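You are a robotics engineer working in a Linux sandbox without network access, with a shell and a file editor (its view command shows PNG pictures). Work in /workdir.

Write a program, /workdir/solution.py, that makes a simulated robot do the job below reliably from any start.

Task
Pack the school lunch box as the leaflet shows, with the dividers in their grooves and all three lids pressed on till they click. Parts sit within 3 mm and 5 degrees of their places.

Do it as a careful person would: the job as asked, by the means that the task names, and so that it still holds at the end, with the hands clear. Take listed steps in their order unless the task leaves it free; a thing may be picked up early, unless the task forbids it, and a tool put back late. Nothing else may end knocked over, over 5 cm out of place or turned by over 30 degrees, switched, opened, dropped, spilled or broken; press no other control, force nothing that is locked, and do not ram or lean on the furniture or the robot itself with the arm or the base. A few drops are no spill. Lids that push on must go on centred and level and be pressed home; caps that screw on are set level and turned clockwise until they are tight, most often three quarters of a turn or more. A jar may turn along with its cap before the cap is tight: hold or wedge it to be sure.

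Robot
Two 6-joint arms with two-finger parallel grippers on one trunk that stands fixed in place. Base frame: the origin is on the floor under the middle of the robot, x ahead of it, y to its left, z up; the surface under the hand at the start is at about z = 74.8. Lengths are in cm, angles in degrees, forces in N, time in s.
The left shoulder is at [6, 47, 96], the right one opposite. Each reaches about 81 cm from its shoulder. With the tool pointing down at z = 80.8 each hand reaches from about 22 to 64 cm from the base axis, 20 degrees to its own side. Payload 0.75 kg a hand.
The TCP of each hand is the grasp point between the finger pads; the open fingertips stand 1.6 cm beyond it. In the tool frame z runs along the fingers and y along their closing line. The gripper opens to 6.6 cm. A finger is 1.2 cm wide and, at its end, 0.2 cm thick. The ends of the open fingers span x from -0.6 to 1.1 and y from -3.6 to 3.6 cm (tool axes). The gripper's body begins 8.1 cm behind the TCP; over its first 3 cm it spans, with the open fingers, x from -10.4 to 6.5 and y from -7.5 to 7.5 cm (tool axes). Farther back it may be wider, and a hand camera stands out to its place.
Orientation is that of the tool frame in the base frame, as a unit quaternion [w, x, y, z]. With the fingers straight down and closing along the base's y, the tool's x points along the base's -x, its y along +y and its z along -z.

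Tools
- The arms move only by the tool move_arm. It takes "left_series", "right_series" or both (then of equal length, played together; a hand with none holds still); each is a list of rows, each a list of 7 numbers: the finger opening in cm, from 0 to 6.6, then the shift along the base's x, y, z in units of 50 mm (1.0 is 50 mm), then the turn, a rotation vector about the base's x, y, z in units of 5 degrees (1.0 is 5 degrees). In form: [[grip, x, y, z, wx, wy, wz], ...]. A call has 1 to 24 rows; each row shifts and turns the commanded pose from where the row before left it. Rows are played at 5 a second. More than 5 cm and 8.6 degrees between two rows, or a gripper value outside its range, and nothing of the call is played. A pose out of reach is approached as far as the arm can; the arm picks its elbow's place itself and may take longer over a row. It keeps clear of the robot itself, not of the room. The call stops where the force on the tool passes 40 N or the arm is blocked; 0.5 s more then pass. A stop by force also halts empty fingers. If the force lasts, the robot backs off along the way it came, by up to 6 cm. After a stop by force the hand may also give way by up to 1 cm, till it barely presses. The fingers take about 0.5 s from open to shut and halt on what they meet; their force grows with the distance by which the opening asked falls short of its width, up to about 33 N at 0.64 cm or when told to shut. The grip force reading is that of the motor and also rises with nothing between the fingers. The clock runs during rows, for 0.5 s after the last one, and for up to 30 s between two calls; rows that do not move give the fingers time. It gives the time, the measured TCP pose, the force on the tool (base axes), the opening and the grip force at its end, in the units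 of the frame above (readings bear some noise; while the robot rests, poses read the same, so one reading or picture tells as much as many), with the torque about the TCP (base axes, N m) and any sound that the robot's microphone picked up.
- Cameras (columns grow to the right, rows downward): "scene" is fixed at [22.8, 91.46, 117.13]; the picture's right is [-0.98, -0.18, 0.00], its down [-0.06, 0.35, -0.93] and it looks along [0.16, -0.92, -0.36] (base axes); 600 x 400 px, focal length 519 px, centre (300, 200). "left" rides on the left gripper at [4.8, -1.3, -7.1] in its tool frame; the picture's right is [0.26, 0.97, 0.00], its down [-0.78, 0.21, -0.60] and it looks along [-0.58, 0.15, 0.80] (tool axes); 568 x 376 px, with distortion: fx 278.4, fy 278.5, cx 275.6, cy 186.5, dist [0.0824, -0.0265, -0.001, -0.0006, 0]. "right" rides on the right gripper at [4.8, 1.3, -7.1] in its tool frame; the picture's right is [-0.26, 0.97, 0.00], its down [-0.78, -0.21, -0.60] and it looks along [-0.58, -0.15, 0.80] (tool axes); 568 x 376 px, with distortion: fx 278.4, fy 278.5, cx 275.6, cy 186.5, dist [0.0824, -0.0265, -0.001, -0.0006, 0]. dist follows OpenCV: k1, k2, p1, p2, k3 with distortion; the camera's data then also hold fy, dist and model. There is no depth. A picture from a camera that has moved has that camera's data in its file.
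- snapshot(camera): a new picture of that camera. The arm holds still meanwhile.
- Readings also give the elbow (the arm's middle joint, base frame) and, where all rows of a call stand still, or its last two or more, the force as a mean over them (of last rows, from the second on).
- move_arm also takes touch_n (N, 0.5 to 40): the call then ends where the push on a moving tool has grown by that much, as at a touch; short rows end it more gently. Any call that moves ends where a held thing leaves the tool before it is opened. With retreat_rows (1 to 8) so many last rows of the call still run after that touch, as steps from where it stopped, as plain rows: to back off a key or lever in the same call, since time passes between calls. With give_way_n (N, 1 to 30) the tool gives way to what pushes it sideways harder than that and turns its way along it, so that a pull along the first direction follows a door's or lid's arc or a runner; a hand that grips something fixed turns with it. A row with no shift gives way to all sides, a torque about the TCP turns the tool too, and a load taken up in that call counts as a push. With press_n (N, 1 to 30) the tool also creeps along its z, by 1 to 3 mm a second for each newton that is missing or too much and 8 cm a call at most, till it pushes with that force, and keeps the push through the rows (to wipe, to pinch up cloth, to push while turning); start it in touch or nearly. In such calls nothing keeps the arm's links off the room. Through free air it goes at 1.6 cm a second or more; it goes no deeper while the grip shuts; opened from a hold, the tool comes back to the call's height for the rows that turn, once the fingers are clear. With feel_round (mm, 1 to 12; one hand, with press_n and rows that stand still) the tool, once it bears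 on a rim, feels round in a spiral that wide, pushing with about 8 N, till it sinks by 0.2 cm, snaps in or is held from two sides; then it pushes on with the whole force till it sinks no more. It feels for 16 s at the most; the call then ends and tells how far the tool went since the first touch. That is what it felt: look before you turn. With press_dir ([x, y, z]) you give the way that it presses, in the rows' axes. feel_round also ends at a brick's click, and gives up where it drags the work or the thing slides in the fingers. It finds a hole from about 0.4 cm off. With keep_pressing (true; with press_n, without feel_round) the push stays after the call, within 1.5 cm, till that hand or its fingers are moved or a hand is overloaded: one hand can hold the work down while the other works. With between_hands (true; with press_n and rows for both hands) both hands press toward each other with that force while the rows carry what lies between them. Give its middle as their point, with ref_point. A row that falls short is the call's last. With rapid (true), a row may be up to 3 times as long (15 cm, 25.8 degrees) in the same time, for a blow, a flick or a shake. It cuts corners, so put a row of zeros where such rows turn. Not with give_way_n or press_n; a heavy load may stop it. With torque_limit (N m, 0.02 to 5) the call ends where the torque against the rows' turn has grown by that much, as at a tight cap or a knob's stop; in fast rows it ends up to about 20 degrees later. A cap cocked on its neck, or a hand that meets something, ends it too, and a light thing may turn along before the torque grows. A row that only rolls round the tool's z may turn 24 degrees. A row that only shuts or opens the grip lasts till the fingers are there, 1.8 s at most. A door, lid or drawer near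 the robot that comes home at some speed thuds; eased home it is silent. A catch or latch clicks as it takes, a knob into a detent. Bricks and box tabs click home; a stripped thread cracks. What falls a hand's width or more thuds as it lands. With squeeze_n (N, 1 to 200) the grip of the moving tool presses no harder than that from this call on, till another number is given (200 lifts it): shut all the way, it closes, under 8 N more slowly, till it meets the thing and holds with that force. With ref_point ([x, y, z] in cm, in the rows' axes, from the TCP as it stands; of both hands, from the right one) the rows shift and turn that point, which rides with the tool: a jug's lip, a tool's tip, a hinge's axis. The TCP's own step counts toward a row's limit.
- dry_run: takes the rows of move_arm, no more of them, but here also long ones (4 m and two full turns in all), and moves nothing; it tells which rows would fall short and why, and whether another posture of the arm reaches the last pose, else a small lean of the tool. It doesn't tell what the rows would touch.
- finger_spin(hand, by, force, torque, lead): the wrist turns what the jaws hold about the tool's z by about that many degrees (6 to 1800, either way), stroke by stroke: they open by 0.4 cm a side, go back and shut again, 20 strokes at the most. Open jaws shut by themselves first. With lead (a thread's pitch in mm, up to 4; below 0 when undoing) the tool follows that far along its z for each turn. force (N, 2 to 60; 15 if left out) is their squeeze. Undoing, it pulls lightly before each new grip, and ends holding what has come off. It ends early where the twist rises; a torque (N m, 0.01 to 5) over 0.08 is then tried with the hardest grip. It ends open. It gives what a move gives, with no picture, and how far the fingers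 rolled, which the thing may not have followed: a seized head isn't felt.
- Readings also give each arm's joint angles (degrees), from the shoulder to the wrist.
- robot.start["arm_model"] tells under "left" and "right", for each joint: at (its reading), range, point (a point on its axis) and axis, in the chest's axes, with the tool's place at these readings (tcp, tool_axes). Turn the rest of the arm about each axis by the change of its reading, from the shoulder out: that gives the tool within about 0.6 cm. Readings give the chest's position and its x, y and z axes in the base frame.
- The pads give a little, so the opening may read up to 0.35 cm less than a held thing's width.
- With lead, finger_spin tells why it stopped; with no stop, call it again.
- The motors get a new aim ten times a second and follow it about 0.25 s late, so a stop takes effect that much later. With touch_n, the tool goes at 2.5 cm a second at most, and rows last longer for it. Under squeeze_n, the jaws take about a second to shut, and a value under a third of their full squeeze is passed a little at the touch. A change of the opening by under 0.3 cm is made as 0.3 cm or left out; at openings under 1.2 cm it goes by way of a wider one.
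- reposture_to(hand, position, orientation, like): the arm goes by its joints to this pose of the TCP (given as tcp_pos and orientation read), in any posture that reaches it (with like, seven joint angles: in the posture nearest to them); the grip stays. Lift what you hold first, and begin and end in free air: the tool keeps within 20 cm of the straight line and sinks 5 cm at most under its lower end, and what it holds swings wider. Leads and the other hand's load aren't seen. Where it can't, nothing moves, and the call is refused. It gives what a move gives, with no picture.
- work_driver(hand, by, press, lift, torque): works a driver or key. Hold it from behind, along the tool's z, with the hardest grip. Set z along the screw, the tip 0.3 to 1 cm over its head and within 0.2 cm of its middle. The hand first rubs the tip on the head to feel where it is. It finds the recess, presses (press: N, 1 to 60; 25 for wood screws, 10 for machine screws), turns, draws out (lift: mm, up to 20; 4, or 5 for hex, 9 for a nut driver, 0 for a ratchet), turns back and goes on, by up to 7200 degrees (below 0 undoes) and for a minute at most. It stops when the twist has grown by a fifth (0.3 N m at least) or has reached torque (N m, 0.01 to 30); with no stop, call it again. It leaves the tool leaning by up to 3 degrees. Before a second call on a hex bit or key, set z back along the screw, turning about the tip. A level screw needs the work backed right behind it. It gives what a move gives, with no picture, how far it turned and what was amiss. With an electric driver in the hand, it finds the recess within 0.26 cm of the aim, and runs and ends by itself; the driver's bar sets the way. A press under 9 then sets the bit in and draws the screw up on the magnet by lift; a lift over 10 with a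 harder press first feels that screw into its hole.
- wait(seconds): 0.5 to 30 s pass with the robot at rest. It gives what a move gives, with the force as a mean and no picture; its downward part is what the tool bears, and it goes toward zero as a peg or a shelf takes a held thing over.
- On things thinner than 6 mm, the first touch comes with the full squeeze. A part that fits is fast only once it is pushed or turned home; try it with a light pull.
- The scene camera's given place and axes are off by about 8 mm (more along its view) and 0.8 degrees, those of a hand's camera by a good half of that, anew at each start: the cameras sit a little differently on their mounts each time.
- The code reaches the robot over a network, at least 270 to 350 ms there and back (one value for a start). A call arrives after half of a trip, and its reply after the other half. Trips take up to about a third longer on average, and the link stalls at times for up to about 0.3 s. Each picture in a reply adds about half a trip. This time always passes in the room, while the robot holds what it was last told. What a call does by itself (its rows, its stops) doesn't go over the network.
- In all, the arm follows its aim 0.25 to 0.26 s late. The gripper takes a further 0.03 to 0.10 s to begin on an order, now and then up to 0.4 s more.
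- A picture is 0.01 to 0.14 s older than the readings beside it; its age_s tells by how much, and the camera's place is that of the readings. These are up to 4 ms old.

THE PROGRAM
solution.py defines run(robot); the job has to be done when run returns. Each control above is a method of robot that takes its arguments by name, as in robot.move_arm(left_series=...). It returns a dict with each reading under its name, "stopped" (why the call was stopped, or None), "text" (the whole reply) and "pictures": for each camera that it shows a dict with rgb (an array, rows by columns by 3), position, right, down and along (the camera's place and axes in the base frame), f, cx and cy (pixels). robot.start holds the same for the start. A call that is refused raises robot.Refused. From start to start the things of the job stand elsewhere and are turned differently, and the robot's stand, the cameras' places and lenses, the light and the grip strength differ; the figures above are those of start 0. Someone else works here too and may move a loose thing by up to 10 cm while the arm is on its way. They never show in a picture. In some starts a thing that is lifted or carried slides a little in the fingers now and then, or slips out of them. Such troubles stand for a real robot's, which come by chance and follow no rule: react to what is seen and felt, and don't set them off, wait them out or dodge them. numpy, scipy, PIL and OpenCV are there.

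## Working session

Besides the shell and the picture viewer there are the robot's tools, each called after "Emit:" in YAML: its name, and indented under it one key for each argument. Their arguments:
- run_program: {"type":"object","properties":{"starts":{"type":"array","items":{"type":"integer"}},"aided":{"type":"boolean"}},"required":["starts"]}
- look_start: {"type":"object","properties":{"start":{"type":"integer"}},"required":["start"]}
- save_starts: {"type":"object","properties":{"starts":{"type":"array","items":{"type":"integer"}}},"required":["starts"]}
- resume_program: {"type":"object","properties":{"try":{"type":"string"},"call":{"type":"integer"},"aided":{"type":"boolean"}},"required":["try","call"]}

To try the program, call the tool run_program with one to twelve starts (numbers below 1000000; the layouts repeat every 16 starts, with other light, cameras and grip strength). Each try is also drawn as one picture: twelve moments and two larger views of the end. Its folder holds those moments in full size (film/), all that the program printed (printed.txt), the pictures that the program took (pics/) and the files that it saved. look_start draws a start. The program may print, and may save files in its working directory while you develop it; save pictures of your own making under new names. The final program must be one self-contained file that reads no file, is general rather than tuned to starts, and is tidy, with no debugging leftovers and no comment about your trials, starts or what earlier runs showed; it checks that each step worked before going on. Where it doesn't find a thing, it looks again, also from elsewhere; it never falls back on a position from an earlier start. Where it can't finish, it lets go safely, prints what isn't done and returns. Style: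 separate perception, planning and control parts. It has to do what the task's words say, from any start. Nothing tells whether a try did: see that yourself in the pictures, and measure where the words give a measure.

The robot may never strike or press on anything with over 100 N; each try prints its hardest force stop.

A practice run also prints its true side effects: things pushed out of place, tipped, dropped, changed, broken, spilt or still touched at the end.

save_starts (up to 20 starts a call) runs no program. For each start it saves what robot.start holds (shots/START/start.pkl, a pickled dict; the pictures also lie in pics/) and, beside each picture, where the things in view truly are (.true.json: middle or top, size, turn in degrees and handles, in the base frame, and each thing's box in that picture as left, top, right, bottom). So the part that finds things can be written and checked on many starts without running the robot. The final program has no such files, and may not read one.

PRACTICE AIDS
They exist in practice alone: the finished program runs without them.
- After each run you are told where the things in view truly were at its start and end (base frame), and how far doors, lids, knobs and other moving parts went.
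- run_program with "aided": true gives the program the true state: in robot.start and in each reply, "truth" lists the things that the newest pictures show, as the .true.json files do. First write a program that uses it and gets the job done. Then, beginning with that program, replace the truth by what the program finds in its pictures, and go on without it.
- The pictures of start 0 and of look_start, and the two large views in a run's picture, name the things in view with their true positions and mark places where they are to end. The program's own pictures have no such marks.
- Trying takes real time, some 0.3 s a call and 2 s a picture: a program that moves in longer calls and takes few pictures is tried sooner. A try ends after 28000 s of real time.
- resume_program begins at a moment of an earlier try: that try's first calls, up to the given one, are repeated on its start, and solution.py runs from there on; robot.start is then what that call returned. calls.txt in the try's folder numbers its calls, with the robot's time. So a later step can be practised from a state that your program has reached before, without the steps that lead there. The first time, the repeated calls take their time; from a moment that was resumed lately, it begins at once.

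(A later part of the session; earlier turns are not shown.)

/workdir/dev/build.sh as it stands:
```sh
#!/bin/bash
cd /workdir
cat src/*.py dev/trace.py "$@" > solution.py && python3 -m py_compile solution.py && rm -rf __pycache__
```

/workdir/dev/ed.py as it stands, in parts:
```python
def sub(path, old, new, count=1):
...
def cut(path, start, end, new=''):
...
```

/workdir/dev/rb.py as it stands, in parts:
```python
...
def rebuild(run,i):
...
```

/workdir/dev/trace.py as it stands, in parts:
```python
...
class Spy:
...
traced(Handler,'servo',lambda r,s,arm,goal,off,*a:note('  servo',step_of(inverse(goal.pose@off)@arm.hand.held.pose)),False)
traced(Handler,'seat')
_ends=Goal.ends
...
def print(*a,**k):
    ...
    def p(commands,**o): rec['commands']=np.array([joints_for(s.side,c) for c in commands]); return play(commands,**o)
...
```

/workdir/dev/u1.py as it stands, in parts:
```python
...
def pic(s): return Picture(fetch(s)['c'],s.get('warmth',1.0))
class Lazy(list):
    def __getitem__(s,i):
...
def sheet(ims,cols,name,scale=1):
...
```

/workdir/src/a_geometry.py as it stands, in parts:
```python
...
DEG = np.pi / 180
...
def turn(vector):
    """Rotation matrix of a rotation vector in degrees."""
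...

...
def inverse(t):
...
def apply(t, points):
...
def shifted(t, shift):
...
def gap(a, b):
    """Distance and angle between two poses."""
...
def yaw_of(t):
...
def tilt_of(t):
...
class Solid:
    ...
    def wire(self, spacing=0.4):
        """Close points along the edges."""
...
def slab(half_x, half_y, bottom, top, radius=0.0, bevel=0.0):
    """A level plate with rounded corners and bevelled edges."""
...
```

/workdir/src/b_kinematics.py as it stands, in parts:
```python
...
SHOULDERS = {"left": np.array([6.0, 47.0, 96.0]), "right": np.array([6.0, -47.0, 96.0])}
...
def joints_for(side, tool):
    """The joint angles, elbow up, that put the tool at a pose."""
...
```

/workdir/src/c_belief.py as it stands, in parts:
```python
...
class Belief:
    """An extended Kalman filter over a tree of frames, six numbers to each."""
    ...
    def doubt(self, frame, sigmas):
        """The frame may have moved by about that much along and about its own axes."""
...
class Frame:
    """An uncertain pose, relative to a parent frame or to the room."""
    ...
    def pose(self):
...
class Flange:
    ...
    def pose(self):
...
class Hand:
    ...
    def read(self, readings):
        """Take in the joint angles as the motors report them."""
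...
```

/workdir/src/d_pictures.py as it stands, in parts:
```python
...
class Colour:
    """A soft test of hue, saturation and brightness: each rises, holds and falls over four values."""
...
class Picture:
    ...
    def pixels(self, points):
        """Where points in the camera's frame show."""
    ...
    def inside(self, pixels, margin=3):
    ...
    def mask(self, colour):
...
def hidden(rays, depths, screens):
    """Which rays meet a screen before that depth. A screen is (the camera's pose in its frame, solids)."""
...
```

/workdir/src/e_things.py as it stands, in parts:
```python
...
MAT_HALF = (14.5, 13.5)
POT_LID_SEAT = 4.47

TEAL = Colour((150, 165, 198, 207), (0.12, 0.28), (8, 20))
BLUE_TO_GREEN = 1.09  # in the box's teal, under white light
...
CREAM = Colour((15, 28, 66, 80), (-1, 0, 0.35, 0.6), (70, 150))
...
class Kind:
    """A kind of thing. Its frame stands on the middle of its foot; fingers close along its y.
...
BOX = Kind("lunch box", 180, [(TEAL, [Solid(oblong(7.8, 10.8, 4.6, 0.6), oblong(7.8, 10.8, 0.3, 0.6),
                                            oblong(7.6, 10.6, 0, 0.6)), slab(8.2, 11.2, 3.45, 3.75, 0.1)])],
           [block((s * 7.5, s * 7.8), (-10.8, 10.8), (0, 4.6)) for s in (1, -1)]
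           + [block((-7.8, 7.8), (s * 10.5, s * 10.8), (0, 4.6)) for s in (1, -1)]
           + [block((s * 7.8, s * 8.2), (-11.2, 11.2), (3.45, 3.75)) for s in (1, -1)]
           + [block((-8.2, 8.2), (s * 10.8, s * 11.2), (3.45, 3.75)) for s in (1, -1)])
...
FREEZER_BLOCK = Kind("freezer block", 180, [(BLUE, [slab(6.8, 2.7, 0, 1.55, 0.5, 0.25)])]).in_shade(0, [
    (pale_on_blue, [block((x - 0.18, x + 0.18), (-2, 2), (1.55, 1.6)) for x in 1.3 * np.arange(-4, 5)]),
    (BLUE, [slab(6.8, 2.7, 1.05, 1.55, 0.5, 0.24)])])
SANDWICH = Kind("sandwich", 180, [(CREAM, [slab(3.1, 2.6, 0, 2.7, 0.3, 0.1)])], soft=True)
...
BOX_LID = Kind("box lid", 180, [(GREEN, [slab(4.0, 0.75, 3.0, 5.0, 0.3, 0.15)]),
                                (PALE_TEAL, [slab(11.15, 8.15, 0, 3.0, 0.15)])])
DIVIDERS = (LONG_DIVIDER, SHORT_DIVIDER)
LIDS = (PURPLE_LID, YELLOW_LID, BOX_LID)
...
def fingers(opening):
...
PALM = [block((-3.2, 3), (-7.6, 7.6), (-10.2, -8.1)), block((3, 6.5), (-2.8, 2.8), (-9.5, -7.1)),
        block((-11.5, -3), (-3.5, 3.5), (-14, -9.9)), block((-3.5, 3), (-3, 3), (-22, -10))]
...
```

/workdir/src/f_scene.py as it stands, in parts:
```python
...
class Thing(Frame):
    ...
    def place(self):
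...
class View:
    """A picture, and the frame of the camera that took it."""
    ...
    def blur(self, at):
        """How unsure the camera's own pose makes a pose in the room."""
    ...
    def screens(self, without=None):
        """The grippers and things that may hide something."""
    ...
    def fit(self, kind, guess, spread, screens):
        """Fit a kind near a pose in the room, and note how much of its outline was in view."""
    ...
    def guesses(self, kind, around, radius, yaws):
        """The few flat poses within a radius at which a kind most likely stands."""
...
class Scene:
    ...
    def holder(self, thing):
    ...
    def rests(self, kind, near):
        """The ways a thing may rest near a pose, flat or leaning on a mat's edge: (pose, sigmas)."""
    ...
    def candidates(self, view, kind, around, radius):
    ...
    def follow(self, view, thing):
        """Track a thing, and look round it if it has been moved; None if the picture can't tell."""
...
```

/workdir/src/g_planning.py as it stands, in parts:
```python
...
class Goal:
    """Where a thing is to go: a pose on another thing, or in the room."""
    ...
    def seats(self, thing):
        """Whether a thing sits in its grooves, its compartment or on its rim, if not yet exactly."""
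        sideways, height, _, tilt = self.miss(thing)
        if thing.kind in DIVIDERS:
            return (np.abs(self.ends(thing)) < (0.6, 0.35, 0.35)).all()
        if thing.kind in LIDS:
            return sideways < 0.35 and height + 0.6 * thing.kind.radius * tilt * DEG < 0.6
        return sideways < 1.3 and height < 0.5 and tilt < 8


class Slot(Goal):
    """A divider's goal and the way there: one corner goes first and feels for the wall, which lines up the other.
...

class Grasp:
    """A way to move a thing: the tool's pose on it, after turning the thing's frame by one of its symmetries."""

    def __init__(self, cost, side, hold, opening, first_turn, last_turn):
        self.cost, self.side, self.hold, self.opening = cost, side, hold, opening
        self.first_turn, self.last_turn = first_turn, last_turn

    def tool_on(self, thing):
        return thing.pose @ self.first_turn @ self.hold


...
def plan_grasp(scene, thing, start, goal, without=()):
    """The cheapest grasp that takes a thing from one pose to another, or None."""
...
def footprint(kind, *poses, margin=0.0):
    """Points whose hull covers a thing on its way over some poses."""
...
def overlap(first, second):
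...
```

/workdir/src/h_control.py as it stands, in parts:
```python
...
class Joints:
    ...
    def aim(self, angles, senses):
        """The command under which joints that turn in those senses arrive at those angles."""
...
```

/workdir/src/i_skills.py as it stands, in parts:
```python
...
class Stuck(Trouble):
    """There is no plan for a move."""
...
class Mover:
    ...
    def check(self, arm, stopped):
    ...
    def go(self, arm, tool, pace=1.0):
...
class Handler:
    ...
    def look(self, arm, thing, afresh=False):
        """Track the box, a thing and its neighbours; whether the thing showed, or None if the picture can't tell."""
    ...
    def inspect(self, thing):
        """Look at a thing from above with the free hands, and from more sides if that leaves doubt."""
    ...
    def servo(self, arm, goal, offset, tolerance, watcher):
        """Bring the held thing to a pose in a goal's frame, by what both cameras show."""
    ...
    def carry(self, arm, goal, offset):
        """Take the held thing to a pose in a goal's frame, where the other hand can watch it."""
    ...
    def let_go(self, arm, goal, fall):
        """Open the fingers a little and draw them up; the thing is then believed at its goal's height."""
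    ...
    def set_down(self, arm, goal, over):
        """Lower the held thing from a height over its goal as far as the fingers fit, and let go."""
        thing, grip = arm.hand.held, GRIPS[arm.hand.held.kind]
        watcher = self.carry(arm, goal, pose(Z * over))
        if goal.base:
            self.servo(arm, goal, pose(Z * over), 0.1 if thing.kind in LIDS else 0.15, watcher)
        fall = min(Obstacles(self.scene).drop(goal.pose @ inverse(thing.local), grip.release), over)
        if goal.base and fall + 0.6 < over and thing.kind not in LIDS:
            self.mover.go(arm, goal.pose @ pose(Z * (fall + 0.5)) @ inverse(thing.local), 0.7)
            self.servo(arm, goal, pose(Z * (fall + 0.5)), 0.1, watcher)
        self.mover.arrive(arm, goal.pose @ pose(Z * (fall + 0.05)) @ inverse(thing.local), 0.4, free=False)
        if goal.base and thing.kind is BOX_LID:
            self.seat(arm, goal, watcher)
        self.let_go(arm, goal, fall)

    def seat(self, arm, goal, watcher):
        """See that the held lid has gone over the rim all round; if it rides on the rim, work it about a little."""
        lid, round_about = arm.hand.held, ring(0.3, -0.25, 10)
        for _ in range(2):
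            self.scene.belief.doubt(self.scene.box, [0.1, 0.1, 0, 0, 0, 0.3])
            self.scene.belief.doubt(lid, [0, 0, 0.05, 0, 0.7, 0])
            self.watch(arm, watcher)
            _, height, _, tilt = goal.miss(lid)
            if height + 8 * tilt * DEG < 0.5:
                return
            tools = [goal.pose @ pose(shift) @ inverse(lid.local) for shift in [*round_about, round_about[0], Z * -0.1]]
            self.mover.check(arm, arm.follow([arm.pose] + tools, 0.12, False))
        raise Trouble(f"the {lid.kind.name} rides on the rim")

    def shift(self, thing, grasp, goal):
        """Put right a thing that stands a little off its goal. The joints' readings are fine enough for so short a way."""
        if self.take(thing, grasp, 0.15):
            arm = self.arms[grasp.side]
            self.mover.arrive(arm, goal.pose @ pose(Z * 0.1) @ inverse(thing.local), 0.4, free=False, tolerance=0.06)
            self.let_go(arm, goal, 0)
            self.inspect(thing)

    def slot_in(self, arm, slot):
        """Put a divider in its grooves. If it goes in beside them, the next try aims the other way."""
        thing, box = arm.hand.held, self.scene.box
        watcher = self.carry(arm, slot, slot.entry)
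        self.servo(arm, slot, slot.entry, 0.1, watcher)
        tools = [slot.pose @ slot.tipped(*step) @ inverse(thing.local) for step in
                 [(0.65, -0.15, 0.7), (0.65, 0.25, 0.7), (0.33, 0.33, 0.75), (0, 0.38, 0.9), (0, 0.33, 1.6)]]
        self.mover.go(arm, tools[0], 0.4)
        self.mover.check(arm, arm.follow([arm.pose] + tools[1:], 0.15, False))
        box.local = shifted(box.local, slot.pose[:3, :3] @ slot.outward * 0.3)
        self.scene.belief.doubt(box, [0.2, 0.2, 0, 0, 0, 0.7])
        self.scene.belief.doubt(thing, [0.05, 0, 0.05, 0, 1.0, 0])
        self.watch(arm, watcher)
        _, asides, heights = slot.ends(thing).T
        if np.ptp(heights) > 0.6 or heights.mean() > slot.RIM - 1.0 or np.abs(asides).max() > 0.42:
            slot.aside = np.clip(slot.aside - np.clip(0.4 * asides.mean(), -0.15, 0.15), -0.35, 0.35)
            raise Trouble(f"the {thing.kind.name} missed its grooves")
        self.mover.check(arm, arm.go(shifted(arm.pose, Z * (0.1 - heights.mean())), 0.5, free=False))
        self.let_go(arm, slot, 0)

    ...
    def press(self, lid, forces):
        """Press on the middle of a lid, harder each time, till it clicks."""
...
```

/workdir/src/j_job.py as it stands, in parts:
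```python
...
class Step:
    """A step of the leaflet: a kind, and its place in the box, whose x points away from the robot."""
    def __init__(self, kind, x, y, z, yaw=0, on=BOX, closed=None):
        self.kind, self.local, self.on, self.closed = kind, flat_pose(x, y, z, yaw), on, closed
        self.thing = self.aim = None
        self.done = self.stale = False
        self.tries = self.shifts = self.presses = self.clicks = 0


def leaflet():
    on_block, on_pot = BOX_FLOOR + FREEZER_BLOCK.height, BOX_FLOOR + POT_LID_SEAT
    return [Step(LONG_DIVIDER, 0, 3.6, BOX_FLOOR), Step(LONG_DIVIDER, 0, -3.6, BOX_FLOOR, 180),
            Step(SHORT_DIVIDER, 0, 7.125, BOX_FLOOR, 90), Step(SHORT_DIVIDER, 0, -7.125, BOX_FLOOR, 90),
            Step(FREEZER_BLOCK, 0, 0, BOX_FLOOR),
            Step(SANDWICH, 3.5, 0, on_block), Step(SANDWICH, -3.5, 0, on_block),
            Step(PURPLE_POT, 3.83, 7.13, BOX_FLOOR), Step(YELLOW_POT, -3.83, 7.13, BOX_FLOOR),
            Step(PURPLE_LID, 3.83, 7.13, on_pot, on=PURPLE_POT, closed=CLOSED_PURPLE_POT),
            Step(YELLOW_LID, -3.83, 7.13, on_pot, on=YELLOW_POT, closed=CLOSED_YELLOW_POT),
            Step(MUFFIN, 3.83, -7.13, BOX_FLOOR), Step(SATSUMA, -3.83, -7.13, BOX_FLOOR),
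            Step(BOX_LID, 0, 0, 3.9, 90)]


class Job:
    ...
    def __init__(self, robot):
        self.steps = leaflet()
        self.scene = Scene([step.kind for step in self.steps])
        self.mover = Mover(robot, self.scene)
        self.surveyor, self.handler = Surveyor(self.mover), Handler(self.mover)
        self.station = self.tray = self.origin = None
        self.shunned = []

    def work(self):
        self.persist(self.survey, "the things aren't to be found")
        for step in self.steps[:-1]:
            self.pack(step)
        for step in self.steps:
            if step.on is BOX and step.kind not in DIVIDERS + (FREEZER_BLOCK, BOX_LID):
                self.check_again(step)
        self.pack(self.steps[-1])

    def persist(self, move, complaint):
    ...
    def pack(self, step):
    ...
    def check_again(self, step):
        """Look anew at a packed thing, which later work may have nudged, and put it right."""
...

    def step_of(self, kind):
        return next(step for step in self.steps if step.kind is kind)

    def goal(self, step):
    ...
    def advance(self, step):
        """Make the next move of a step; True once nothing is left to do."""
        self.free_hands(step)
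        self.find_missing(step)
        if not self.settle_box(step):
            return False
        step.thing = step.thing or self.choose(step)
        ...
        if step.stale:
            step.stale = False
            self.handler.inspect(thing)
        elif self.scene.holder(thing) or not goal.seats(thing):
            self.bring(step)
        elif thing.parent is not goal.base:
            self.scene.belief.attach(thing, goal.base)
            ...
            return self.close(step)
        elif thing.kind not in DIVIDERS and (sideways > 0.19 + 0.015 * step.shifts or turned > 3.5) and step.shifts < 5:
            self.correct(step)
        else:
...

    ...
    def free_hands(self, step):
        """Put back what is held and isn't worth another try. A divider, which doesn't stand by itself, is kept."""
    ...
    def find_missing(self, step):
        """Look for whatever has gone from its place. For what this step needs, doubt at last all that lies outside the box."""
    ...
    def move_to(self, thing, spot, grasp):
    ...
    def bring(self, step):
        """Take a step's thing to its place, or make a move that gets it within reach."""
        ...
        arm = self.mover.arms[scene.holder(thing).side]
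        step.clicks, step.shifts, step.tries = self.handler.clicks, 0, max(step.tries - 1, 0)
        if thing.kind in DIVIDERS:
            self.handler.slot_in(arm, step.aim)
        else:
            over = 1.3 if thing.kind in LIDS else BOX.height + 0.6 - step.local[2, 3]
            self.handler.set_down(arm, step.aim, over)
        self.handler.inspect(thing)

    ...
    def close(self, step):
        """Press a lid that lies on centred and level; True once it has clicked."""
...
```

```bash
cd /workdir && cp -r src backup/src_g && cat > tmp/e1.py <<'EOF'
exec(open('/workdir/dev/ed.py').read())
sub('e_', 'POT_LID_SEAT = 4.47\n', 'POT_LID_SEAT = 4.47\nBOX_LID_SEAT = 3.9\n')
sub('j_', 'Step(BOX_LID, 0, 0, 3.9, 90)', 'Step(BOX_LID, 0, 0, BOX_LID_SEAT, 90)')
sub('g_', 'height + 0.6 * thing.kind.radius * tilt * DEG < 0.6', 'height + 0.6 * thing.kind.radius * tilt * DEG < 0.5')
sub('g_', '''class Grasp:
''', '''class Rim(Goal):
    """The box lid's goal and the way there: the corner next to the arm hooks over the box's, which lines up the others."""
    HALF = BOX_LID.wire.max(0) * [1, 1, 0]

    def __init__(self, box, local, side):
        super().__init__(box, local)
        self.outward = np.sign(apply(inverse(self.pose), SHOULDERS[side])) * [1, 1, 0]

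    def tipped(self, drop, past, depth):
        """The leading corner hangs so much lower than its neighbours, that far outside its place and that deep under the rim."""
        corner = self.outward * self.HALF
        tilt = turn(np.array([-1 / corner[1], 1 / corner[0], 0]) * drop / 2 / DEG)
        return pose(corner + past * self.outward + Z * (BOX.height - BOX_LID_SEAT - depth), tilt) @ pose(-corner)

    @property
    def entry(self):
        return self.tipped(1.0, 0.3, -0.5)


class Grasp:
''')
sub('i_', '''        if goal.base and thing.kind is BOX_LID:
            self.seat(arm, goal, watcher)
''', '')
cut('i_', '    def seat(self, arm, goal, watcher):', '    def shift(self')
cut('i_', '    def slot_in(self, arm, slot):', '        self.scene.belief.doubt(thing, [0.05, 0, 0.05, 0, 1.0, 0])', '''    def ease_in(self, arm, goal, steps, push):
        """Lower the held thing corner first and level it, by some steps of its goal's way; they push the box a little."""
        thing, box = arm.hand.held, self.scene.box
        watcher = self.carry(arm, goal, goal.entry)
        self.servo(arm, goal, goal.entry, 0.1, watcher)
        tools = [goal.pose @ goal.tipped(*step) @ inverse(thing.local) for step in steps]
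        self.mover.go(arm, tools[0], 0.4)
        self.mover.check(arm, arm.follow([arm.pose] + tools[1:], 0.15, False))
        box.local = shifted(box.local, goal.pose[:3, :3] @ goal.outward * push)
        self.scene.belief.doubt(box, [0.2, 0.2, 0, 0, 0, 0.7])
        return watcher

    def cover(self, arm, rim):
        """Put the lid on the box. Whether it went over the rim all round shows once it lies free."""
        lid = arm.hand.held
        self.ease_in(arm, rim, [(1.0, 0.3, 0.5), (1.0, -0.25, 0.5), (0.5, -0.3, 0.52), (0, -0.3, 0.55), (0, -0.15, 0.6)], -0.15)
        self.let_go(arm, rim, 0)
        self.scene.belief.doubt(lid, [0, 0, 0.2, 1.0, 1.0, 0])

    def slot_in(self, arm, slot):
        """Put a divider in its grooves. If it goes in beside them, the next try aims the other way."""
        thing = arm.hand.held
        watcher = self.ease_in(arm, slot, [(0.65, -0.15, 0.7), (0.65, 0.25, 0.7), (0.33, 0.33, 0.75), (0, 0.38, 0.9),
                                           (0, 0.33, 1.6)], 0.3)
''')
sub('j_', '''        self.thing = self.aim = None
''', '''        self.thing = self.aim = self.home = None
''')
sub('j_', 'self.station = self.tray = self.origin = None', 'self.station = self.tray = self.origin = self.reviewed = None')
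sub('j_', '''        for step in self.steps:
            if step.on is BOX and step.kind not in DIVIDERS + (FREEZER_BLOCK, BOX_LID):
                self.check_again(step)
        self.pack(self.steps[-1])
''', '''        self.review()
        self.pack(self.steps[-1])
        if self.jolted():
            print("The box was jolted as it was shut, so things in it may have shifted.")
''')
sub('j_', '''    def step_of(self, kind):
''', '''    def review(self):
        """Before the box is shut, check all that stands loose in it."""
        for step in self.steps:
            if step.on is BOX and step.kind not in DIVIDERS + (FREEZER_BLOCK, BOX_LID):
                self.check_again(step)
        self.reviewed = self.scene.box.pose

    def jolted(self):
        return gap(self.scene.box.pose, self.reviewed)[0] > 1.2

    def uncover(self, step):
        """Make a move toward another review: put the lid down, take it off the box, or look."""
        lid, step.tries = step.thing, 0
        if self.scene.holder(lid):
            return
        if not overlap(footprint(BOX_LID, lid.pose), footprint(BOX, self.scene.box.pose)):
            self.review()
            return
        grasp = step.home and plan_grasp(self.scene, lid, lid.pose, step.home.pose)
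        if not grasp:
            raise Stuck("the box can't be uncovered")
        self.move_to(lid, step.home.pose, grasp)

    def step_of(self, kind):
''')
sub('j_', '''            self.handler.inspect(thing)
        elif self.scene.holder(thing) or''', '''            self.handler.inspect(thing)
        elif thing.kind is BOX_LID and not step.clicked and self.jolted():
            self.uncover(step)
        elif self.scene.holder(thing) or''')
sub('j_', 'sideways > 0.19 + 0.015 * step.shifts', 'sideways > 0.15 + 0.015 * step.shifts')
sub('j_', '''            if thing.kind in DIVIDERS:
                step.aim = Slot(scene.box, step.aim.local, thing.kind)
''', '''            step.home = step.home or Goal(None, thing.pose)
            if thing.kind in DIVIDERS:
                step.aim = Slot(scene.box, step.aim.local, thing.kind)
            elif thing.kind is BOX_LID:
                step.aim = Rim(scene.box, step.aim.local, grasp.side)
''')
sub('j_', '''            self.handler.slot_in(arm, step.aim)
''', '''            self.handler.slot_in(arm, step.aim)
        elif thing.kind is BOX_LID:
            self.handler.cover(arm, step.aim)
''')
# a click is noted on the step
sub('j_', '''        self.done = self.stale = False
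        self.tries = self.shifts = self.presses = self.clicks = 0
''', '''        self.done = self.stale = self.clicked = False
        self.tries = self.shifts = self.presses = 0
''')
sub('j_', '''        step.clicks, step.shifts, step.tries = self.handler.clicks, 0, max(step.tries - 1, 0)
''', '''        step.shifts, step.tries = 0, max(step.tries - 1, 0)
''')
EOF
grep -n "clicks" src/*.py
```

```text
src/h_control.py:57:        self.grip, self.adrift, self.clicks, self.mounts = OPEN, False, 0, []
src/h_control.py:68:        self.clicks += bool(re.search(r"heard:.*(snap|click)", reply["text"]))
src/i_skills.py:210:    def clicks(self):
src/i_skills.py:211:        return sum(arm.clicks for arm in self.arms.values())
src/i_skills.py:452:        """Press on the middle of a lid, harder each time, till it clicks."""
src/i_skills.py:453:        arm, clicks = self.touch(lid, Z * lid.kind.height), self.clicks
src/i_skills.py:455:            if arm.push(force) or self.clicks > clicks:
src/j_job.py:13:        self.tries = self.shifts = self.presses = self.clicks = 0
src/j_job.py:225:        step.clicks, step.shifts, step.tries = self.handler.clicks, 0, max(step.tries - 1, 0)
src/j_job.py:275:        if self.handler.clicks > step.clicks:
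```

```bash
cd /workdir && python3 - <<'EOF'
s=open('tmp/e1.py').read()
s=s[:s.index('# a click is noted')].replace('and not step.clicked and self.jolted()','and self.jolted()')
s+='''
sub('j_', """        step.clicks, step.shifts, step.tries = self.handler.clicks, 0, max(step.tries - 1, 0)
""", """        step.shifts, step.tries = 0, max(step.tries - 1, 0)
""")
sub('j_', """    def pack(self, step):
""", """    def pack(self, step):
        step.clicks = self.handler.clicks
""")
sub('j_', """        self.free_hands(step)
        self.find_missing(step)
""", """        if step.kind in LIDS and self.handler.clicks > step.clicks and not self.scene.holder(step.thing):
            return True
        self.free_hands(step)
        self.find_missing(step)
""")
sub('j_', "            return self.close(step)\\n", "            self.close(step)\\n")
cut('j_', "    def close(self, step):", "    def stand_back", \'\'\'    def close(self, step):
        """Press a lid that lies on centred and level. If it won't click, set it on anew."""
        if step.presses == len(self.PRESSES):
            step.presses = 0
            self.bring(step)
            return
        step.presses += 1
        self.handler.press(step.thing, self.PRESSES[step.presses - 1])
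        self.handler.inspect(step.thing)

\'\'\')
'''
open('tmp/e1.py','w').write(s)
EOF
python3 tmp/e1.py && sed -i "s/^traced(Handler,'seat')/traced(Handler,'cover'); traced(Job,'uncover'); traced(Job,'review')/" dev/trace.py && bash dev/build.sh && cat dev/rb.py dev/u1.py && sed -n '/def advance/,/return False$/p' src/j_job.py
```

```text
exec(open('/workdir/dev/u1.py').read())
import re
class R:
    start=pickle.load(open('/workdir/shots/0/start.pkl','rb')); Refused=KeyError
def rebuild(run,i):
    L=load(run); s=L[i]
    job=Job(R); sc=job.scene
    for t,(n,P,k) in zip(sc.things,s['things']): t.kind,t.local,t.sightings=KINDS[n],P,k
    for m,P in zip(sc.mats,s['mats']): m.local,m.sightings=P,1
    sc.near_edge,sc.far_edge=map(float,re.findall(r'mats True edges (\S+) (\S+)',open(f'/workdir/runs/{run}/notes.txt').read())[-1])
    for t in sc.parts:
        if t.sightings and (np.abs(apply(inverse(sc.box.pose),t.place)[:2])<(8,11)).all() and t.place[2]<80: t.parent,t.local=sc.box,inverse(sc.box.pose)@t.local
    for k,(T,o) in s['tools'].items(): sc.hands[k].flange.readings=joints_for(k,T); sc.hands[k].opening=o
    job.tray=sc.mats[0]
    return job,sc,L
exec(open('/workdir/dev/an.py').read())
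import glob
def readlog(run):
    d=f'/workdir/runs/{run}'
    if os.path.exists(d+'/log.pkl'): return pickle.load(open(d+'/log.pkl','rb'))
    L=[]; fs=sorted(glob.glob(d+'/pics/*.png'),key=lambda f:int(os.path.basename(f).split('_')[0]))[3:]
    with open(d+'/log.pkls','rb') as f:
        while f.peek(1): L.append(pickle.load(f)); L[-1]['file']=fs[len(L)-1] if len(L)<=len(fs) else None
    return L
def fetch(s):
    r=s['c']['rgb']
    if r is None: s['c']['rgb']=np.ascontiguousarray(cv2.imread(s['file'])[...,::-1])
    elif r.ndim<3: s['c']['rgb']=cv2.imdecode(r,1)
    return s
def pic(s): return Picture(fetch(s)['c'],s.get('warmth',1.0))
class Lazy(list):
    def __getitem__(s,i):
        r=list.__getitem__(s,i)
        return [fetch(x) for x in r] if isinstance(i,slice) else fetch(r)
def load(run): return Lazy(readlog(run))
def sheet(ims,cols,name,scale=1):
    ims=[cv2.resize(i,None,fx=scale,fy=scale,interpolation=cv2.INTER_AREA) if scale!=1 else i for i in ims]
    h=max(i.shape[0] for i in ims); w=max(i.shape[1] for i in ims)
    ims=[np.pad(i,((0,h-i.shape[0]),(0,w-i.shape[1]),(0,0))) for i in ims]
    while len(ims)%cols: ims.append(np.zeros_like(ims[0]))
    im=np.vstack([np.hstack(ims[k:k+cols]) for k in range(0,len(ims),cols)])
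    cv2.imwrite(f'/workdir/tmp/{name}.png',im[...,::-1])
def label(im,t):
    im=np.ascontiguousarray(im).astype(np.uint8).copy(); cv2.putText(im,str(t),(4,18),0,.6,(255,255,0),2); return im
def wires(s,im=None,kinds=None):
    p=pic(s); im=(s['c']['rgb'] if im is None else im).copy()
    K={k.name:k for k in globals().values() if isinstance(k,Kind)}
    for n,P,k in s['things']:
        if k and (kinds is None or n in kinds):
            a=apply(inverse(s['cam'])@P,K[n].wire); a=a[a[:,2]>1]
            for x in p.pixels(a[::3]):
                if abs(x).max()<2000: cv2.circle(im,tuple(np.round(x).astype(int).tolist()),0,(255,0,0),-1)
    return im
KINDS={k.name:k for k in list(globals().values()) if isinstance(k,Kind)}
NAMES={'lunch box':'teal lunch box','sandwich':'sandwich quarter','purple pot':'purple snack pot','yellow pot':'yellow snack pot','muffin':'chocolate muffin','box lid':'lunch box lid'}
class FakeHand: pass
def parts_of(s,idx,P=None):
    n,Q,_=s['things'][idx]; P=Q if P is None else P; p=pic(s)
    bodies=[(t,fingers(o)+(PALM if k!=s['side'] else [])) for k,(t,o) in s['tools'].items()]
    bodies+=[(q,KINDS[m].body) for j,(m,q,k) in enumerate(s['things']) if k and j!=idx and m!='mat']
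    screens=[(inverse(a)@s['cam'],b) for a,b in bodies]
    return p,View(None,p,None).outlines(KINDS[n],screens)(inverse(s['cam'])@P)
    def advance(self, step):
        """Make the next move of a step; True once nothing is left to do."""
        if step.kind in LIDS and self.handler.clicks > step.clicks and not self.scene.holder(step.thing):
            return True
        self.free_hands(step)
        self.find_missing(step)
        if not self.settle_box(step):
            return False
```

```bash
cd /workdir && grep -E "found" runs/019_start95/notes.txt runs/019_start83/notes.txt | cut -c1-220; cat > dev/w1.py <<'EOF'
exec(open('/workdir/dev/rb.py').read())
run=sys.argv[1]; last=int(sys.argv[2])
job,sc,L=rebuild(run,last)
truth=[t for s in list.__iter__(L) for t in s['truth'].get('sandwich quarter',[]) if t['tilt']>5][0]
print(truth['centre'],truth['yaw'],truth['tilt'],[ (m.place[:2].round(1),round(yaw_of(m.pose))) for m in sc.mats])
c=np.array(truth['centre'])
for t in sc.parts:
    if t.kind is SANDWICH and np.linalg.norm(t.middle-c)<3: t.sightings=0
for i in range(int(sys.argv[3]),last+1):
    s=L[i]; p=pic(s)
    a=apply(inverse(s['cam']),c)
    if a[2]<3 or not p.inside(p.pixels(a[None]))[0]: continue
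    for k,(T,o) in s['tools'].items(): sc.hands[k].flange.readings=joints_for(k,T); sc.hands[k].opening=o
    cam=Frame(Belief(),None,s['cam'],np.array([.15,.15,.15,.3,.3,.3]))
    v=View(sc,p,cam)
    v.grippers=[(inverse(T)@s['cam'],fingers(o)+PALM*(k!=s['side'])) for k,(T,o) in s['tools'].items()]
    out=[]
    gs=[g for g in v.guesses(SANDWICH,c,35,np.arange(0,180,15)) if np.linalg.norm(g[:2,3]-c[:2])<4]
    for g in gs:
        rough=v.fit(SANDWICH,g,v.blur(g)+np.diag(sc.FLAT*[1,1,4,10,10,1])**2,v.screens())
        near=cam.pose@rough.pose
        o=[f'g{g[:2,3].round(1)} y{yaw_of(g):.0f} r{rough.share:.2f}']
        for rest,sig in sc.rests(SANDWICH,near):
            f=v.fit(SANDWICH,rest,v.blur(rest)+np.diag(sig)**2,v.screens())
            o.append(f'[z{rest[2,3]:.1f} t{tilt_of(rest):.0f} {f.share:.2f} v{f.visible:.2f} t{tilt_of(cam.pose@f.pose):.0f}]')
        out.append(' '.join(o))
    print(i,s['side'][0],p.pixels(a[None])[0].round(),round(a[2]),' || '.join(out))
EOF
python3 dev/w1.py 019_start95 39 10
```

```text
runs/019_start95/notes.txt:  43   304 found 39 [('sandwich', 0)]
runs/019_start95/notes.txt:  66   381 found 47 []
runs/019_start95/notes.txt: 288  1190 found 178 [('sandwich', 0)]
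runs/019_start95/notes.txt: 302  1286 found 191 []
runs/019_start95/notes.txt: 384  1574 found 233 []
runs/019_start83/notes.txt:  43   311 found 39 [('sandwich', 0)]
runs/019_start83/notes.txt: 176   774 found 104 []
runs/019_start83/notes.txt: 281  1191 found 180 []
[31.0, -50.7, 77.2] 134.0 14 [(array([47., 24.]), 0), (array([ 46. , -36.5]), 0)]
13 r [428.  60.] 27 g[ 30.8 -50.9] y45 r0.74 [z74.8 t0 0.75 v0.97 t0] [z75.7 t14 0.69 v0.91 t16] || g[ 30.8 -50.9] y135 r0.53 [z74.8 t0 0.53 v0.89 t0] [z75.8 t14 0.53 v0.97 t12]
15 r [115.  75.] 29 g[ 32.6 -53.3] y45 r0.58 [z74.8 t0 0.60 v0.87 t0] [z75.4 t9 0.67 v0.82 t11] || g[ 33.2 -53.3] y135 r0.55 [z74.8 t0 0.58 v0.91 t0] [z75.4 t9 0.65 v0.88 t11]
20 r [37. 18.] 27 
23 r [216. 112.] 30 g[ 32.  -51.5] y45 r0.72 [z74.8 t0 0.69 v1.00 t0] [z75.6 t12 0.64 v1.00 t12] || g[ 32.  -52.1] y135 r0.47 [z74.8 t0 0.47 v0.93 t0] [z75.5 t11 0.48 v0.89 t11]
28 r [505. 172.] 32 
30 r [186. 120.] 29 g[ 33.2 -52.7] y45 r0.67 [z74.8 t0 0.66 v0.65 t0] [z75.5 t10 0.74 v0.64 t9] || g[ 33.8 -53.3] y120 r0.65 [z74.8 t0 0.61 v0.60 t0] [z75.4 t9 0.65 v0.60 t8] || g[ 32.  -54.5] y120 r0.57 [z74.8 t0 0.61 v0.52 t0] [z75.4 t8 0.60 v0.56 t7]
33 r [ 23. 176.] 35 
34 r [236. 351.] 49 
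36 l [ 38. 239.] 61 
```

```bash
cd /workdir && cat >> dev/w1.py <<'EOF'
ims=[]
for i in map(int,sys.argv[4:]):
    s=L[i]; p=pic(s); u,w=p.pixels(apply(inverse(s['cam']),c)[None])[0].astype(int)
    cam=Frame(Belief(),None,s['cam'],np.array([.15,.15,.15,.3,.3,.3])); v=View(sc,p,cam)
    v.grippers=[(inverse(T)@s['cam'],fingers(o)+PALM*(k!=s['side'])) for k,(T,o) in s['tools'].items()]
    g=[g for g in v.guesses(SANDWICH,c,35,np.arange(0,180,15)) if np.linalg.norm(g[:2,3]-c[:2])<4][0]
    rough=v.fit(SANDWICH,g,v.blur(g)+np.diag(sc.FLAT*[1,1,4,10,10,1])**2,v.screens())
    f=max([v.fit(SANDWICH,rest,v.blur(rest)+np.diag(sig)**2,v.screens()) for rest,sig in sc.rests(SANDWICH,cam.pose@rough.pose)][-1:],key=lambda f:f.share)
    def crop(im): 
        im=np.pad(im,((70,70),(70,70),(0,0))); return cv2.resize(im[w+10:w+130,u+10:u+130],None,fx=3,fy=3,interpolation=cv2.INTER_NEAREST)
    a=crop(p.rgb.astype(np.uint8)); m=crop(np.repeat((p.mask(CREAM).astype(np.float32)*(255 if p.mask(CREAM).max()<2 else 1)).astype(np.uint8)[...,None],3,2))
    for x in p.pixels(apply(f.pose,SANDWICH.wire)):
        cv2.circle(m,(int((x[0]-u+60)*3),int((x[1]-w+60)*3)),1,(255,0,0),-1)
    ims+=[a,m]
if ims: sheet(ims,4,'a')
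EOF
python3 dev/w1.py 019_start95 39 39 13 15 23 30
```

```text
[31.0, -50.7, 77.2] 134.0 14 [(array([47., 24.]), 0), (array([ 46. , -36.5]), 0)]
```

View /workdir/tmp/a.png

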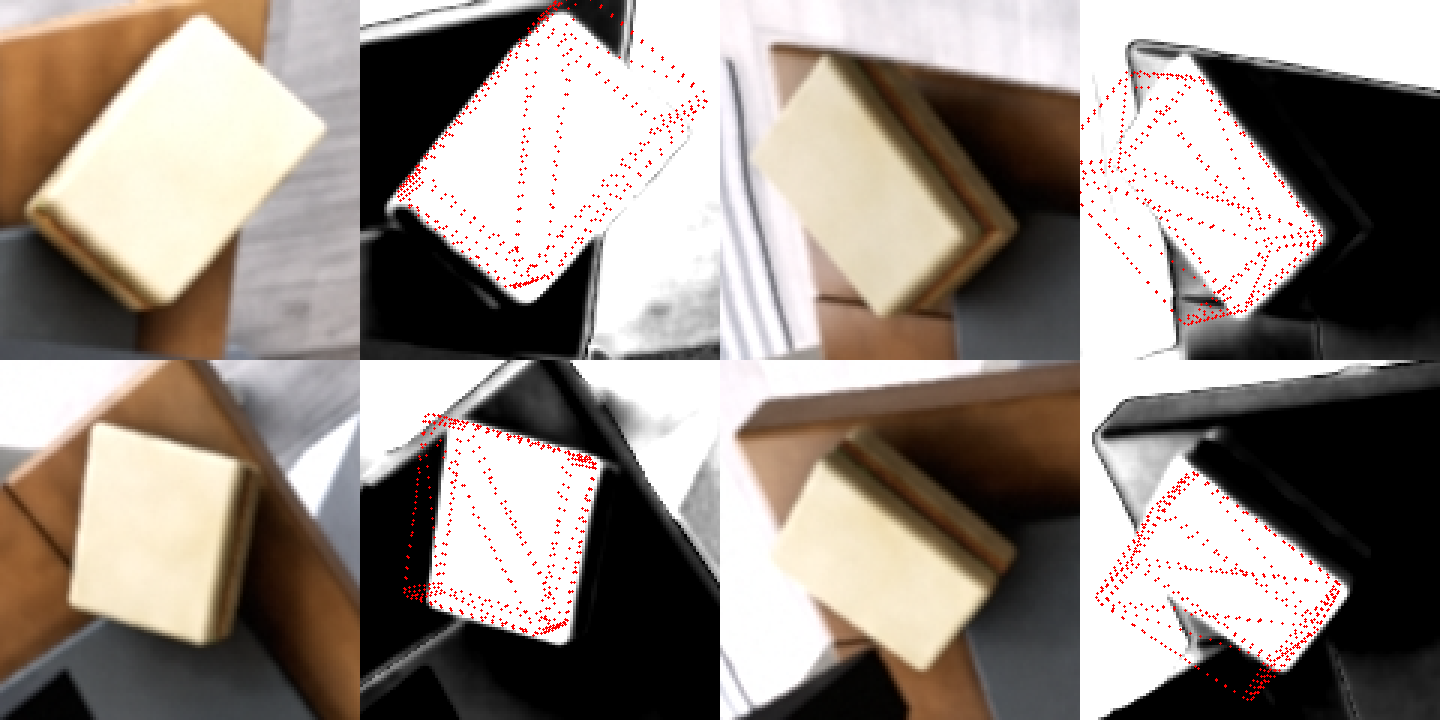

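```bash
cd /workdir && cat src/d_pictures.py
```

```text
# =============================================================================
# Perception: fitting outlines to pictures
# =============================================================================
class Colour:
    """A soft test of hue, saturation and brightness: each rises, holds and falls over four values."""

    def __init__(self, hue, saturation, brightness):
        self.limits = [hue] + [tuple(limits) + (300, 301)[:4 - len(limits)] for limits in (saturation, brightness)]

    def __call__(self, hsv):
        middle = np.mean(self.limits[0])
        hue = wrap(hsv[..., 0] - middle) + middle
        hue, saturation, brightness = [np.interp(value, limits, [0, 1, 1, 0]) for value, limits
                                       in zip((hue, hsv[..., 1], hsv[..., 2]), self.limits)]
        return np.maximum(hue, np.interp(hsv[..., 1], [0.05, 0.12], [1, 0])) * saturation * brightness


def as_bytes(shares):
    return np.round(shares * 255).astype(np.uint8)


class Picture:
    """A picture with its lens model. Its warmth is the factor by which it has too little blue."""

    def __init__(self, data, warmth=1.0):
        self.data = data
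        self.rgb = np.ascontiguousarray(np.asarray(data["rgb"])[..., :3], np.uint8)
        self.gains = np.array([warmth ** -0.6, 1, warmth], np.float32)
        self.size = np.array(self.rgb.shape[1::-1])
        self.focal = np.array([data["f"], data.get("fy", data["f"])], float)
        self.centre = np.array([data["cx"], data["cy"]], float) - 0.5
        self.lens = np.array(data.get("dist", np.zeros(5)), float)
        u, _, vt = np.linalg.svd(np.stack([data["right"], data["down"], data["along"]], 1))
        self.given = pose(data["position"], u @ vt)
        smooth = self.smoothed()
        palest = smooth.min(-1)
        self.tones = as_bytes(np.sqrt(smooth / 255))
        self.glare = as_bytes(palest > max(0.93 * np.percentile(palest, 99.5), 200))
        self.masks = {}

    def smoothed(self):
        return cv2.GaussianBlur(self.rgb.astype(np.float32), (0, 0), 0.8)

    @functools.lru_cache(maxsize=1)
    def hsv(self):
        """The colours without the cast; what is washed out to white stays so."""
        smooth = self.smoothed()
        return cv2.cvtColor(smooth * self.gains / (1 + (self.gains - 1) * smooth / 255), cv2.COLOR_RGB2HSV)

    def pixels(self, points):
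        """Where points in the camera's frame show."""
        flat = points[..., :2] / np.maximum(points[..., 2:], 0.05)
        x, y = flat[..., 0], flat[..., 1]
        k1, k2, p1, p2, _ = self.lens
        r2 = np.minimum(x * x + y * y, 2.5)
        gain = 1 + k1 * r2 + k2 * r2 * r2
        bent = np.stack([x * gain + 2 * p1 * x * y + p2 * (r2 + 2 * x * x),
                         y * gain + 2 * p2 * x * y + p1 * (r2 + 2 * y * y)], -1)
        return bent * self.focal + self.centre

    def rays(self, pixels):
        """Directions in the camera's frame, of unit depth."""
        flat = (np.asarray(pixels, float) - self.centre) / self.focal
        depth = np.ones_like(flat[..., :1])
        for _ in range(4):
            flat = flat + (pixels - self.pixels(np.concatenate([flat, depth], -1))) / self.focal / 1.04
        return np.concatenate([flat, depth], -1)

    def inside(self, pixels, margin=3):
        return ((pixels > margin) & (pixels < self.size - 1 - margin)).all(-1)

    def mask(self, colour):
        if colour not in self.masks:
            self.masks[colour] = as_bytes(colour(self.hsv()))
        return self.masks[colour]


def sample(image, pixels):
    """An image's values between its pixels, from 0 to 1."""
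    spots = pixels.reshape(len(pixels), -1, 2).astype(np.float32)
    values = cv2.remap(image, spots[..., 0], spots[..., 1], cv2.INTER_LINEAR, borderMode=cv2.BORDER_REPLICATE)
    return values.reshape(pixels.shape[:-1] + image.shape[2:]) / np.float32(255)


def hidden(rays, depths, screens):
    """Which rays meet a screen before that depth. A screen is (the camera's pose in its frame, solids)."""
    result = np.zeros(rays.shape[:-1], bool)
    for camera, solids in screens:
        directions = rays @ camera[:3, :3].T
        for solid in solids:
            result |= solid.entry(camera[:3, 3], directions) < depths
    return result


def silhouette(picture, solids, seen, spacing=4.0):
    """Evenly spaced points on the solids' outlines, and the outlines' directions there."""
    points, tangents = [np.zeros((0, 3))], [np.zeros((0, 3))]
    for solid in solids:
        corners = apply(seen, solid.corners)
        flat = corners[:, :2] / np.maximum(corners[:, 2:], 0.5)
        order = cv2.convexHull(flat.astype(np.float32), returnPoints=False).ravel()
        a, b = order, np.roll(order, -1)
        ahead = (corners[a, 2] > 0.5) & (corners[b, 2] > 0.5)
        if not ahead.any():
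            continue
        a, b = a[ahead], b[ahead]
        lengths = np.linalg.norm(flat[a] - flat[b], axis=1) * picture.focal[0]
        ends = np.cumsum(lengths)
        at = np.arange(spacing / 2, min(ends[-1], 2e4), spacing)
        edge = np.searchsorted(ends, at)
        share = 1 - (ends[edge] - at) / lengths[edge]
        a, b = a[edge], b[edge]
        share = share * corners[a, 2] / (share * corners[a, 2] + (1 - share) * corners[b, 2])
        tangents.append(solid.corners[b] - solid.corners[a])
        points.append(solid.corners[a] + share[:, None] * tangents[-1])
    return np.vstack(points), np.vstack(tangents)


def in_view(picture, points, tangents, solids, seen, screens, margin=3):
    """Those outline points that nothing hides, with their pixels and outward normals."""
    ahead = apply(seen, points)
    pixels = picture.pixels(ahead)
    along = picture.pixels(apply(seen, points + 1e-3 * tangents)) - pixels
    normals = np.c_[along[:, 1], -along[:, 0]] / (np.linalg.norm(along, axis=1, keepdims=True) + 1e-12)
    keep = np.flatnonzero(picture.inside(pixels, margin))
    beyond = picture.rays(pixels[keep, None] + normals[keep, None] * np.array([[0.7], [3.0]]))
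    keep = keep[~hidden(beyond, np.inf, [(inverse(seen), solids)]).any(1)]
    around = picture.rays(pixels[keep, None] + 4 * np.array([[1, 0], [-1, 0], [0, 1], [0, -1]]))
    keep = keep[~hidden(around, ahead[keep, 2:] - 0.15, screens).any(1)]
    return points[keep], pixels[keep], normals[keep]


def find_edges(picture, colour, pixels, normals, reach):
    """How far along each normal the colour ends, to a fraction of a pixel; nan where it doesn't."""
    offsets = np.arange(-reach - 3, reach + 3.01)
    line = pixels[:, None] + normals[:, None] * offsets[:, None]
    like, tones = sample(picture.mask(colour), line), sample(picture.tones, line)
    inner, outer = np.maximum(like[:, :-6], like[:, 1:-5]), np.minimum(like[:, 6:], like[:, 5:-1])
    step = np.linalg.norm(tones[:, 1:-5] + tones[:, 2:-4] - tones[:, 5:-1] - tones[:, 4:-2], axis=-1) / 2
    score = step / (step + 0.075) * np.sqrt(inner) * (1 - 0.65 * outer)
    best = np.argmax(score * (1 - 0.35 * np.abs(offsets[3:-3]) / reach), 1)
    edge = offsets[3:-3][best]
    across = np.arange(-3, 3.01, 0.5)
    beside = np.c_[-normals[:, 1], normals[:, 0]][:, None, None] * np.array([[-1.2], [0], [1.2]])
    for _ in range(2):
        line = pixels[:, None] + normals[:, None] * (edge[:, None] + across)[..., None]
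        shades = sample(picture.rgb, line[:, :, None] + beside).mean(2)
        near, far = shades[:, 1:4].mean(1, keepdims=True), shades[:, -4:-1].mean(1, keepdims=True)
        cover = ((shades - far) * (near - far)).sum(-1) / (((near - far) ** 2).sum(-1) + 1e-9)
        edge = edge + np.clip(np.clip(cover, 0, 1)[:, 2:-2].sum(1) / 2 - 2.25, -1, 1)
    return np.where(score[np.arange(len(best)), best] > 0.25, edge, np.nan)


def edge_slopes(picture, seen, points, normals):
    """How far outline points move along their normals for a step of the pose."""
    pixels = picture.pixels(apply(seen, points))
    moved = [picture.pixels(apply(seen @ nudge(1e-3 * step), points)) for step in np.eye(6)]
    return np.stack([((other - pixels) * normals).sum(1) * 1e3 for other in moved], 1)


class Fit:
    """The pose, in the camera's frame, at which outlines best lie on the edges of their colours.

    outlines(pose) lists a colour, points, pixels and normals for each part in view.
    Where glare has washed the colour out, no edge is expected."""

    def __init__(self, picture, outlines, guess, spread):
        self.pose, self.expected, self.matched = guess, 0, 0
        self.information, self.pull = np.zeros((6, 6)), np.zeros(6)
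        parts = outlines(guess)
        if sum(len(part[1]) for part in parts) < 8:
            return
        slopes = np.vstack([edge_slopes(picture, guess, points, normals) for _, points, _, normals in parts])
        widest = 2.5 * np.sqrt(np.percentile(((slopes @ spread) * slopes).sum(1), 80))
        prior = np.linalg.inv(spread)
        for reach in [r for r in (36, 26, 18, 12, 8) if r < 1.4 * widest] + [6, 4, 3, 3]:
            self.refine(picture, parts, reach, prior, step_of(inverse(guess) @ self.pose))
            parts = outlines(self.pose)

    def refine(self, picture, parts, reach, prior, so_far):
        self.expected, self.matched = sum(len(part[1]) for part in parts), 0
        if self.expected < 8:
            return
        edges = np.concatenate([find_edges(picture, colour, pixels, normals, reach)
                                for colour, _, pixels, normals in parts])
        slopes = np.vstack([edge_slopes(picture, self.pose, points, normals) for _, points, _, normals in parts])
        washed = sample(picture.glare, np.vstack([pixels - 3 * normals for _, _, pixels, normals in parts])) > 0.5
        self.expected -= int((washed & np.isnan(edges)).sum())
        slopes, edges = slopes[np.isfinite(edges)], edges[np.isfinite(edges)]
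        step, scale = np.zeros(6), max(reach / 4, 0.75)
        for tolerance in np.array([3, 3, 1, 1, 1, 1]) * scale:
            weights = 0.3 / scale ** 2 / (1 + ((edges - slopes @ step) / tolerance) ** 2) ** 2
            self.information = slopes.T @ (slopes * weights[:, None])
            step = np.linalg.solve(self.information + prior, slopes.T @ (weights * edges) - prior @ so_far)
        misses = edges - slopes @ step
        self.pose, self.pull = self.pose @ nudge(step), slopes.T @ (weights * misses)
        self.matched = int((np.abs(misses) < 1.5).sum())

    @property
    def share(self):
        return self.matched / max(self.expected, 1)

    def measurement(self, guess):
        """Rows and values of unit noise that measure the step from a guess to the true pose."""
        values, vectors = np.linalg.eigh(self.information)
        roots, vectors = np.sqrt(values[values > 1e-4]), vectors[:, values > 1e-4]
        rows = (vectors * roots).T
        return rows, rows @ step_of(inverse(guess) @ self.pose) + vectors.T @ self.pull / roots
```

```bash
cd /workdir && cat > dev/w2.py <<'EOF'
exec(open('/workdir/dev/rb.py').read())
whole=slab(3.1, 2.6, 0, 2.7, 0.3, 0.1); top=slab(3.1,2.6,2.5,2.7,0.3,0.08)
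BREAD=Colour((26,33,66,80),(-1,0,0.72,0.9),(35,70))
BREAD2=Colour((24,32,66,80),(0.03,0.1,0.72,0.9),(35,70))
def both(hsv): return np.maximum(CREAM(hsv),BREAD(hsv))
CREAM2=Colour((15, 28, 66, 80), (-1, 0, 0.35, 0.6), (70, 150))
V={'A':SANDWICH,'C':Kind('sandwich',180,[(both,[whole])]),'D':Kind('sandwich',180,[(CREAM,[top])],[whole]),
   'B':Kind('sandwich',180,[(CREAM,[top]),(both,[whole])],[whole])}
res={k:[] for k in V}
for run in sys.argv[1:]:
    last=int(re.findall(r'found (\d+)',open(f'/workdir/runs/{run}/notes.txt').read())[0])-1
    job,sc,L=rebuild(run,last)
    truths={tuple(t['centre']):t for s in list.__getitem__(L,slice(0,last)) for t in s['truth'].get('sandwich quarter',[])}
    b=list.__getitem__(L,last)['truth']['teal lunch box'][0]; off=np.r_[sc.box.place[:2]-b['centre'][:2],0]
    for t in sc.parts:
        if t.kind is SANDWICH: t.sightings=0
    for i in range(11,last+1):
        s=L[i]; p=pic(s)
        cam=Frame(Belief(),None,s['cam'],np.array([.15,.15,.15,.3,.3,.3]))
        v=View(sc,p,cam); v.grippers=[(inverse(T)@s['cam'],fingers(o)+PALM*(k!=s['side'])) for k,(T,o) in s['tools'].items()]
        for c,t in truths.items():
            c=np.array(c)+off; a=apply(inverse(s['cam']),c)
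            if a[2]<3 or a[2]>45 or not p.inside(p.pixels(a[None]),15)[0] or hidden((a/a[2])[None],a[2],v.grippers)[0]: continue
            for k,K in V.items():
                f=[x for x in sc.candidates(v,K,c,6)]
                if f:
                    m=max(f,key=lambda x:x[0]); P=cam.pose@m[2].pose
                    res[k].append((t['tilt']>5,m[2].share,np.linalg.norm((apply(P,Z*1.35)-c)[:2]),abs(tilt_of(P)-t['tilt'])))
                else: res[k].append((t['tilt']>5,0,np.nan,np.nan))
        s['c']['rgb']=None
for lean in (0,1):
  for k,r in res.items():
    r=np.array(r); r=r[r[:,0]==lean]; ok=r[:,1]>0
    print('lean' if lean else 'flat',k,len(r),'found %.2f share %.2f err med %.2f >0.7: %.2f tilt>5: %.2f'%(ok.mean(),r[ok,1].mean(),np.median(r[ok,2]),(r[ok,2]>.7).mean(),(r[ok,3]>5).mean()))
EOF
time python3 dev/w2.py 019_start95 019_start83 019_start72 019_start67 019_start88 019_start76 019_start74 019_start60
```

```text
flat A 48 found 0.81 share 0.95 err med 0.17 >0.7: 0.05 tilt>5: 0.00
flat C 48 found 0.94 share 0.98 err med 0.17 >0.7: 0.00 tilt>5: 0.00
flat D 48 found 0.88 share 0.88 err med 0.33 >0.7: 0.10 tilt>5: 0.05
flat B 48 found 1.00 share 0.92 err med 0.21 >0.7: 0.00 tilt>5: 0.00
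lean A 34 found 0.71 share 0.87 err med 0.42 >0.7: 0.17 tilt>5: 0.38
lean C 34 found 0.85 share 0.91 err med 0.30 >0.7: 0.03 tilt>5: 0.21
lean D 34 found 0.82 share 0.91 err med 0.42 >0.7: 0.18 tilt>5: 0.18
lean B 34 found 0.85 share 0.91 err med 0.30 >0.7: 0.03 tilt>5: 0.10
real	2m16.662s
user	2m14.923s
sys	0m0.459s
```

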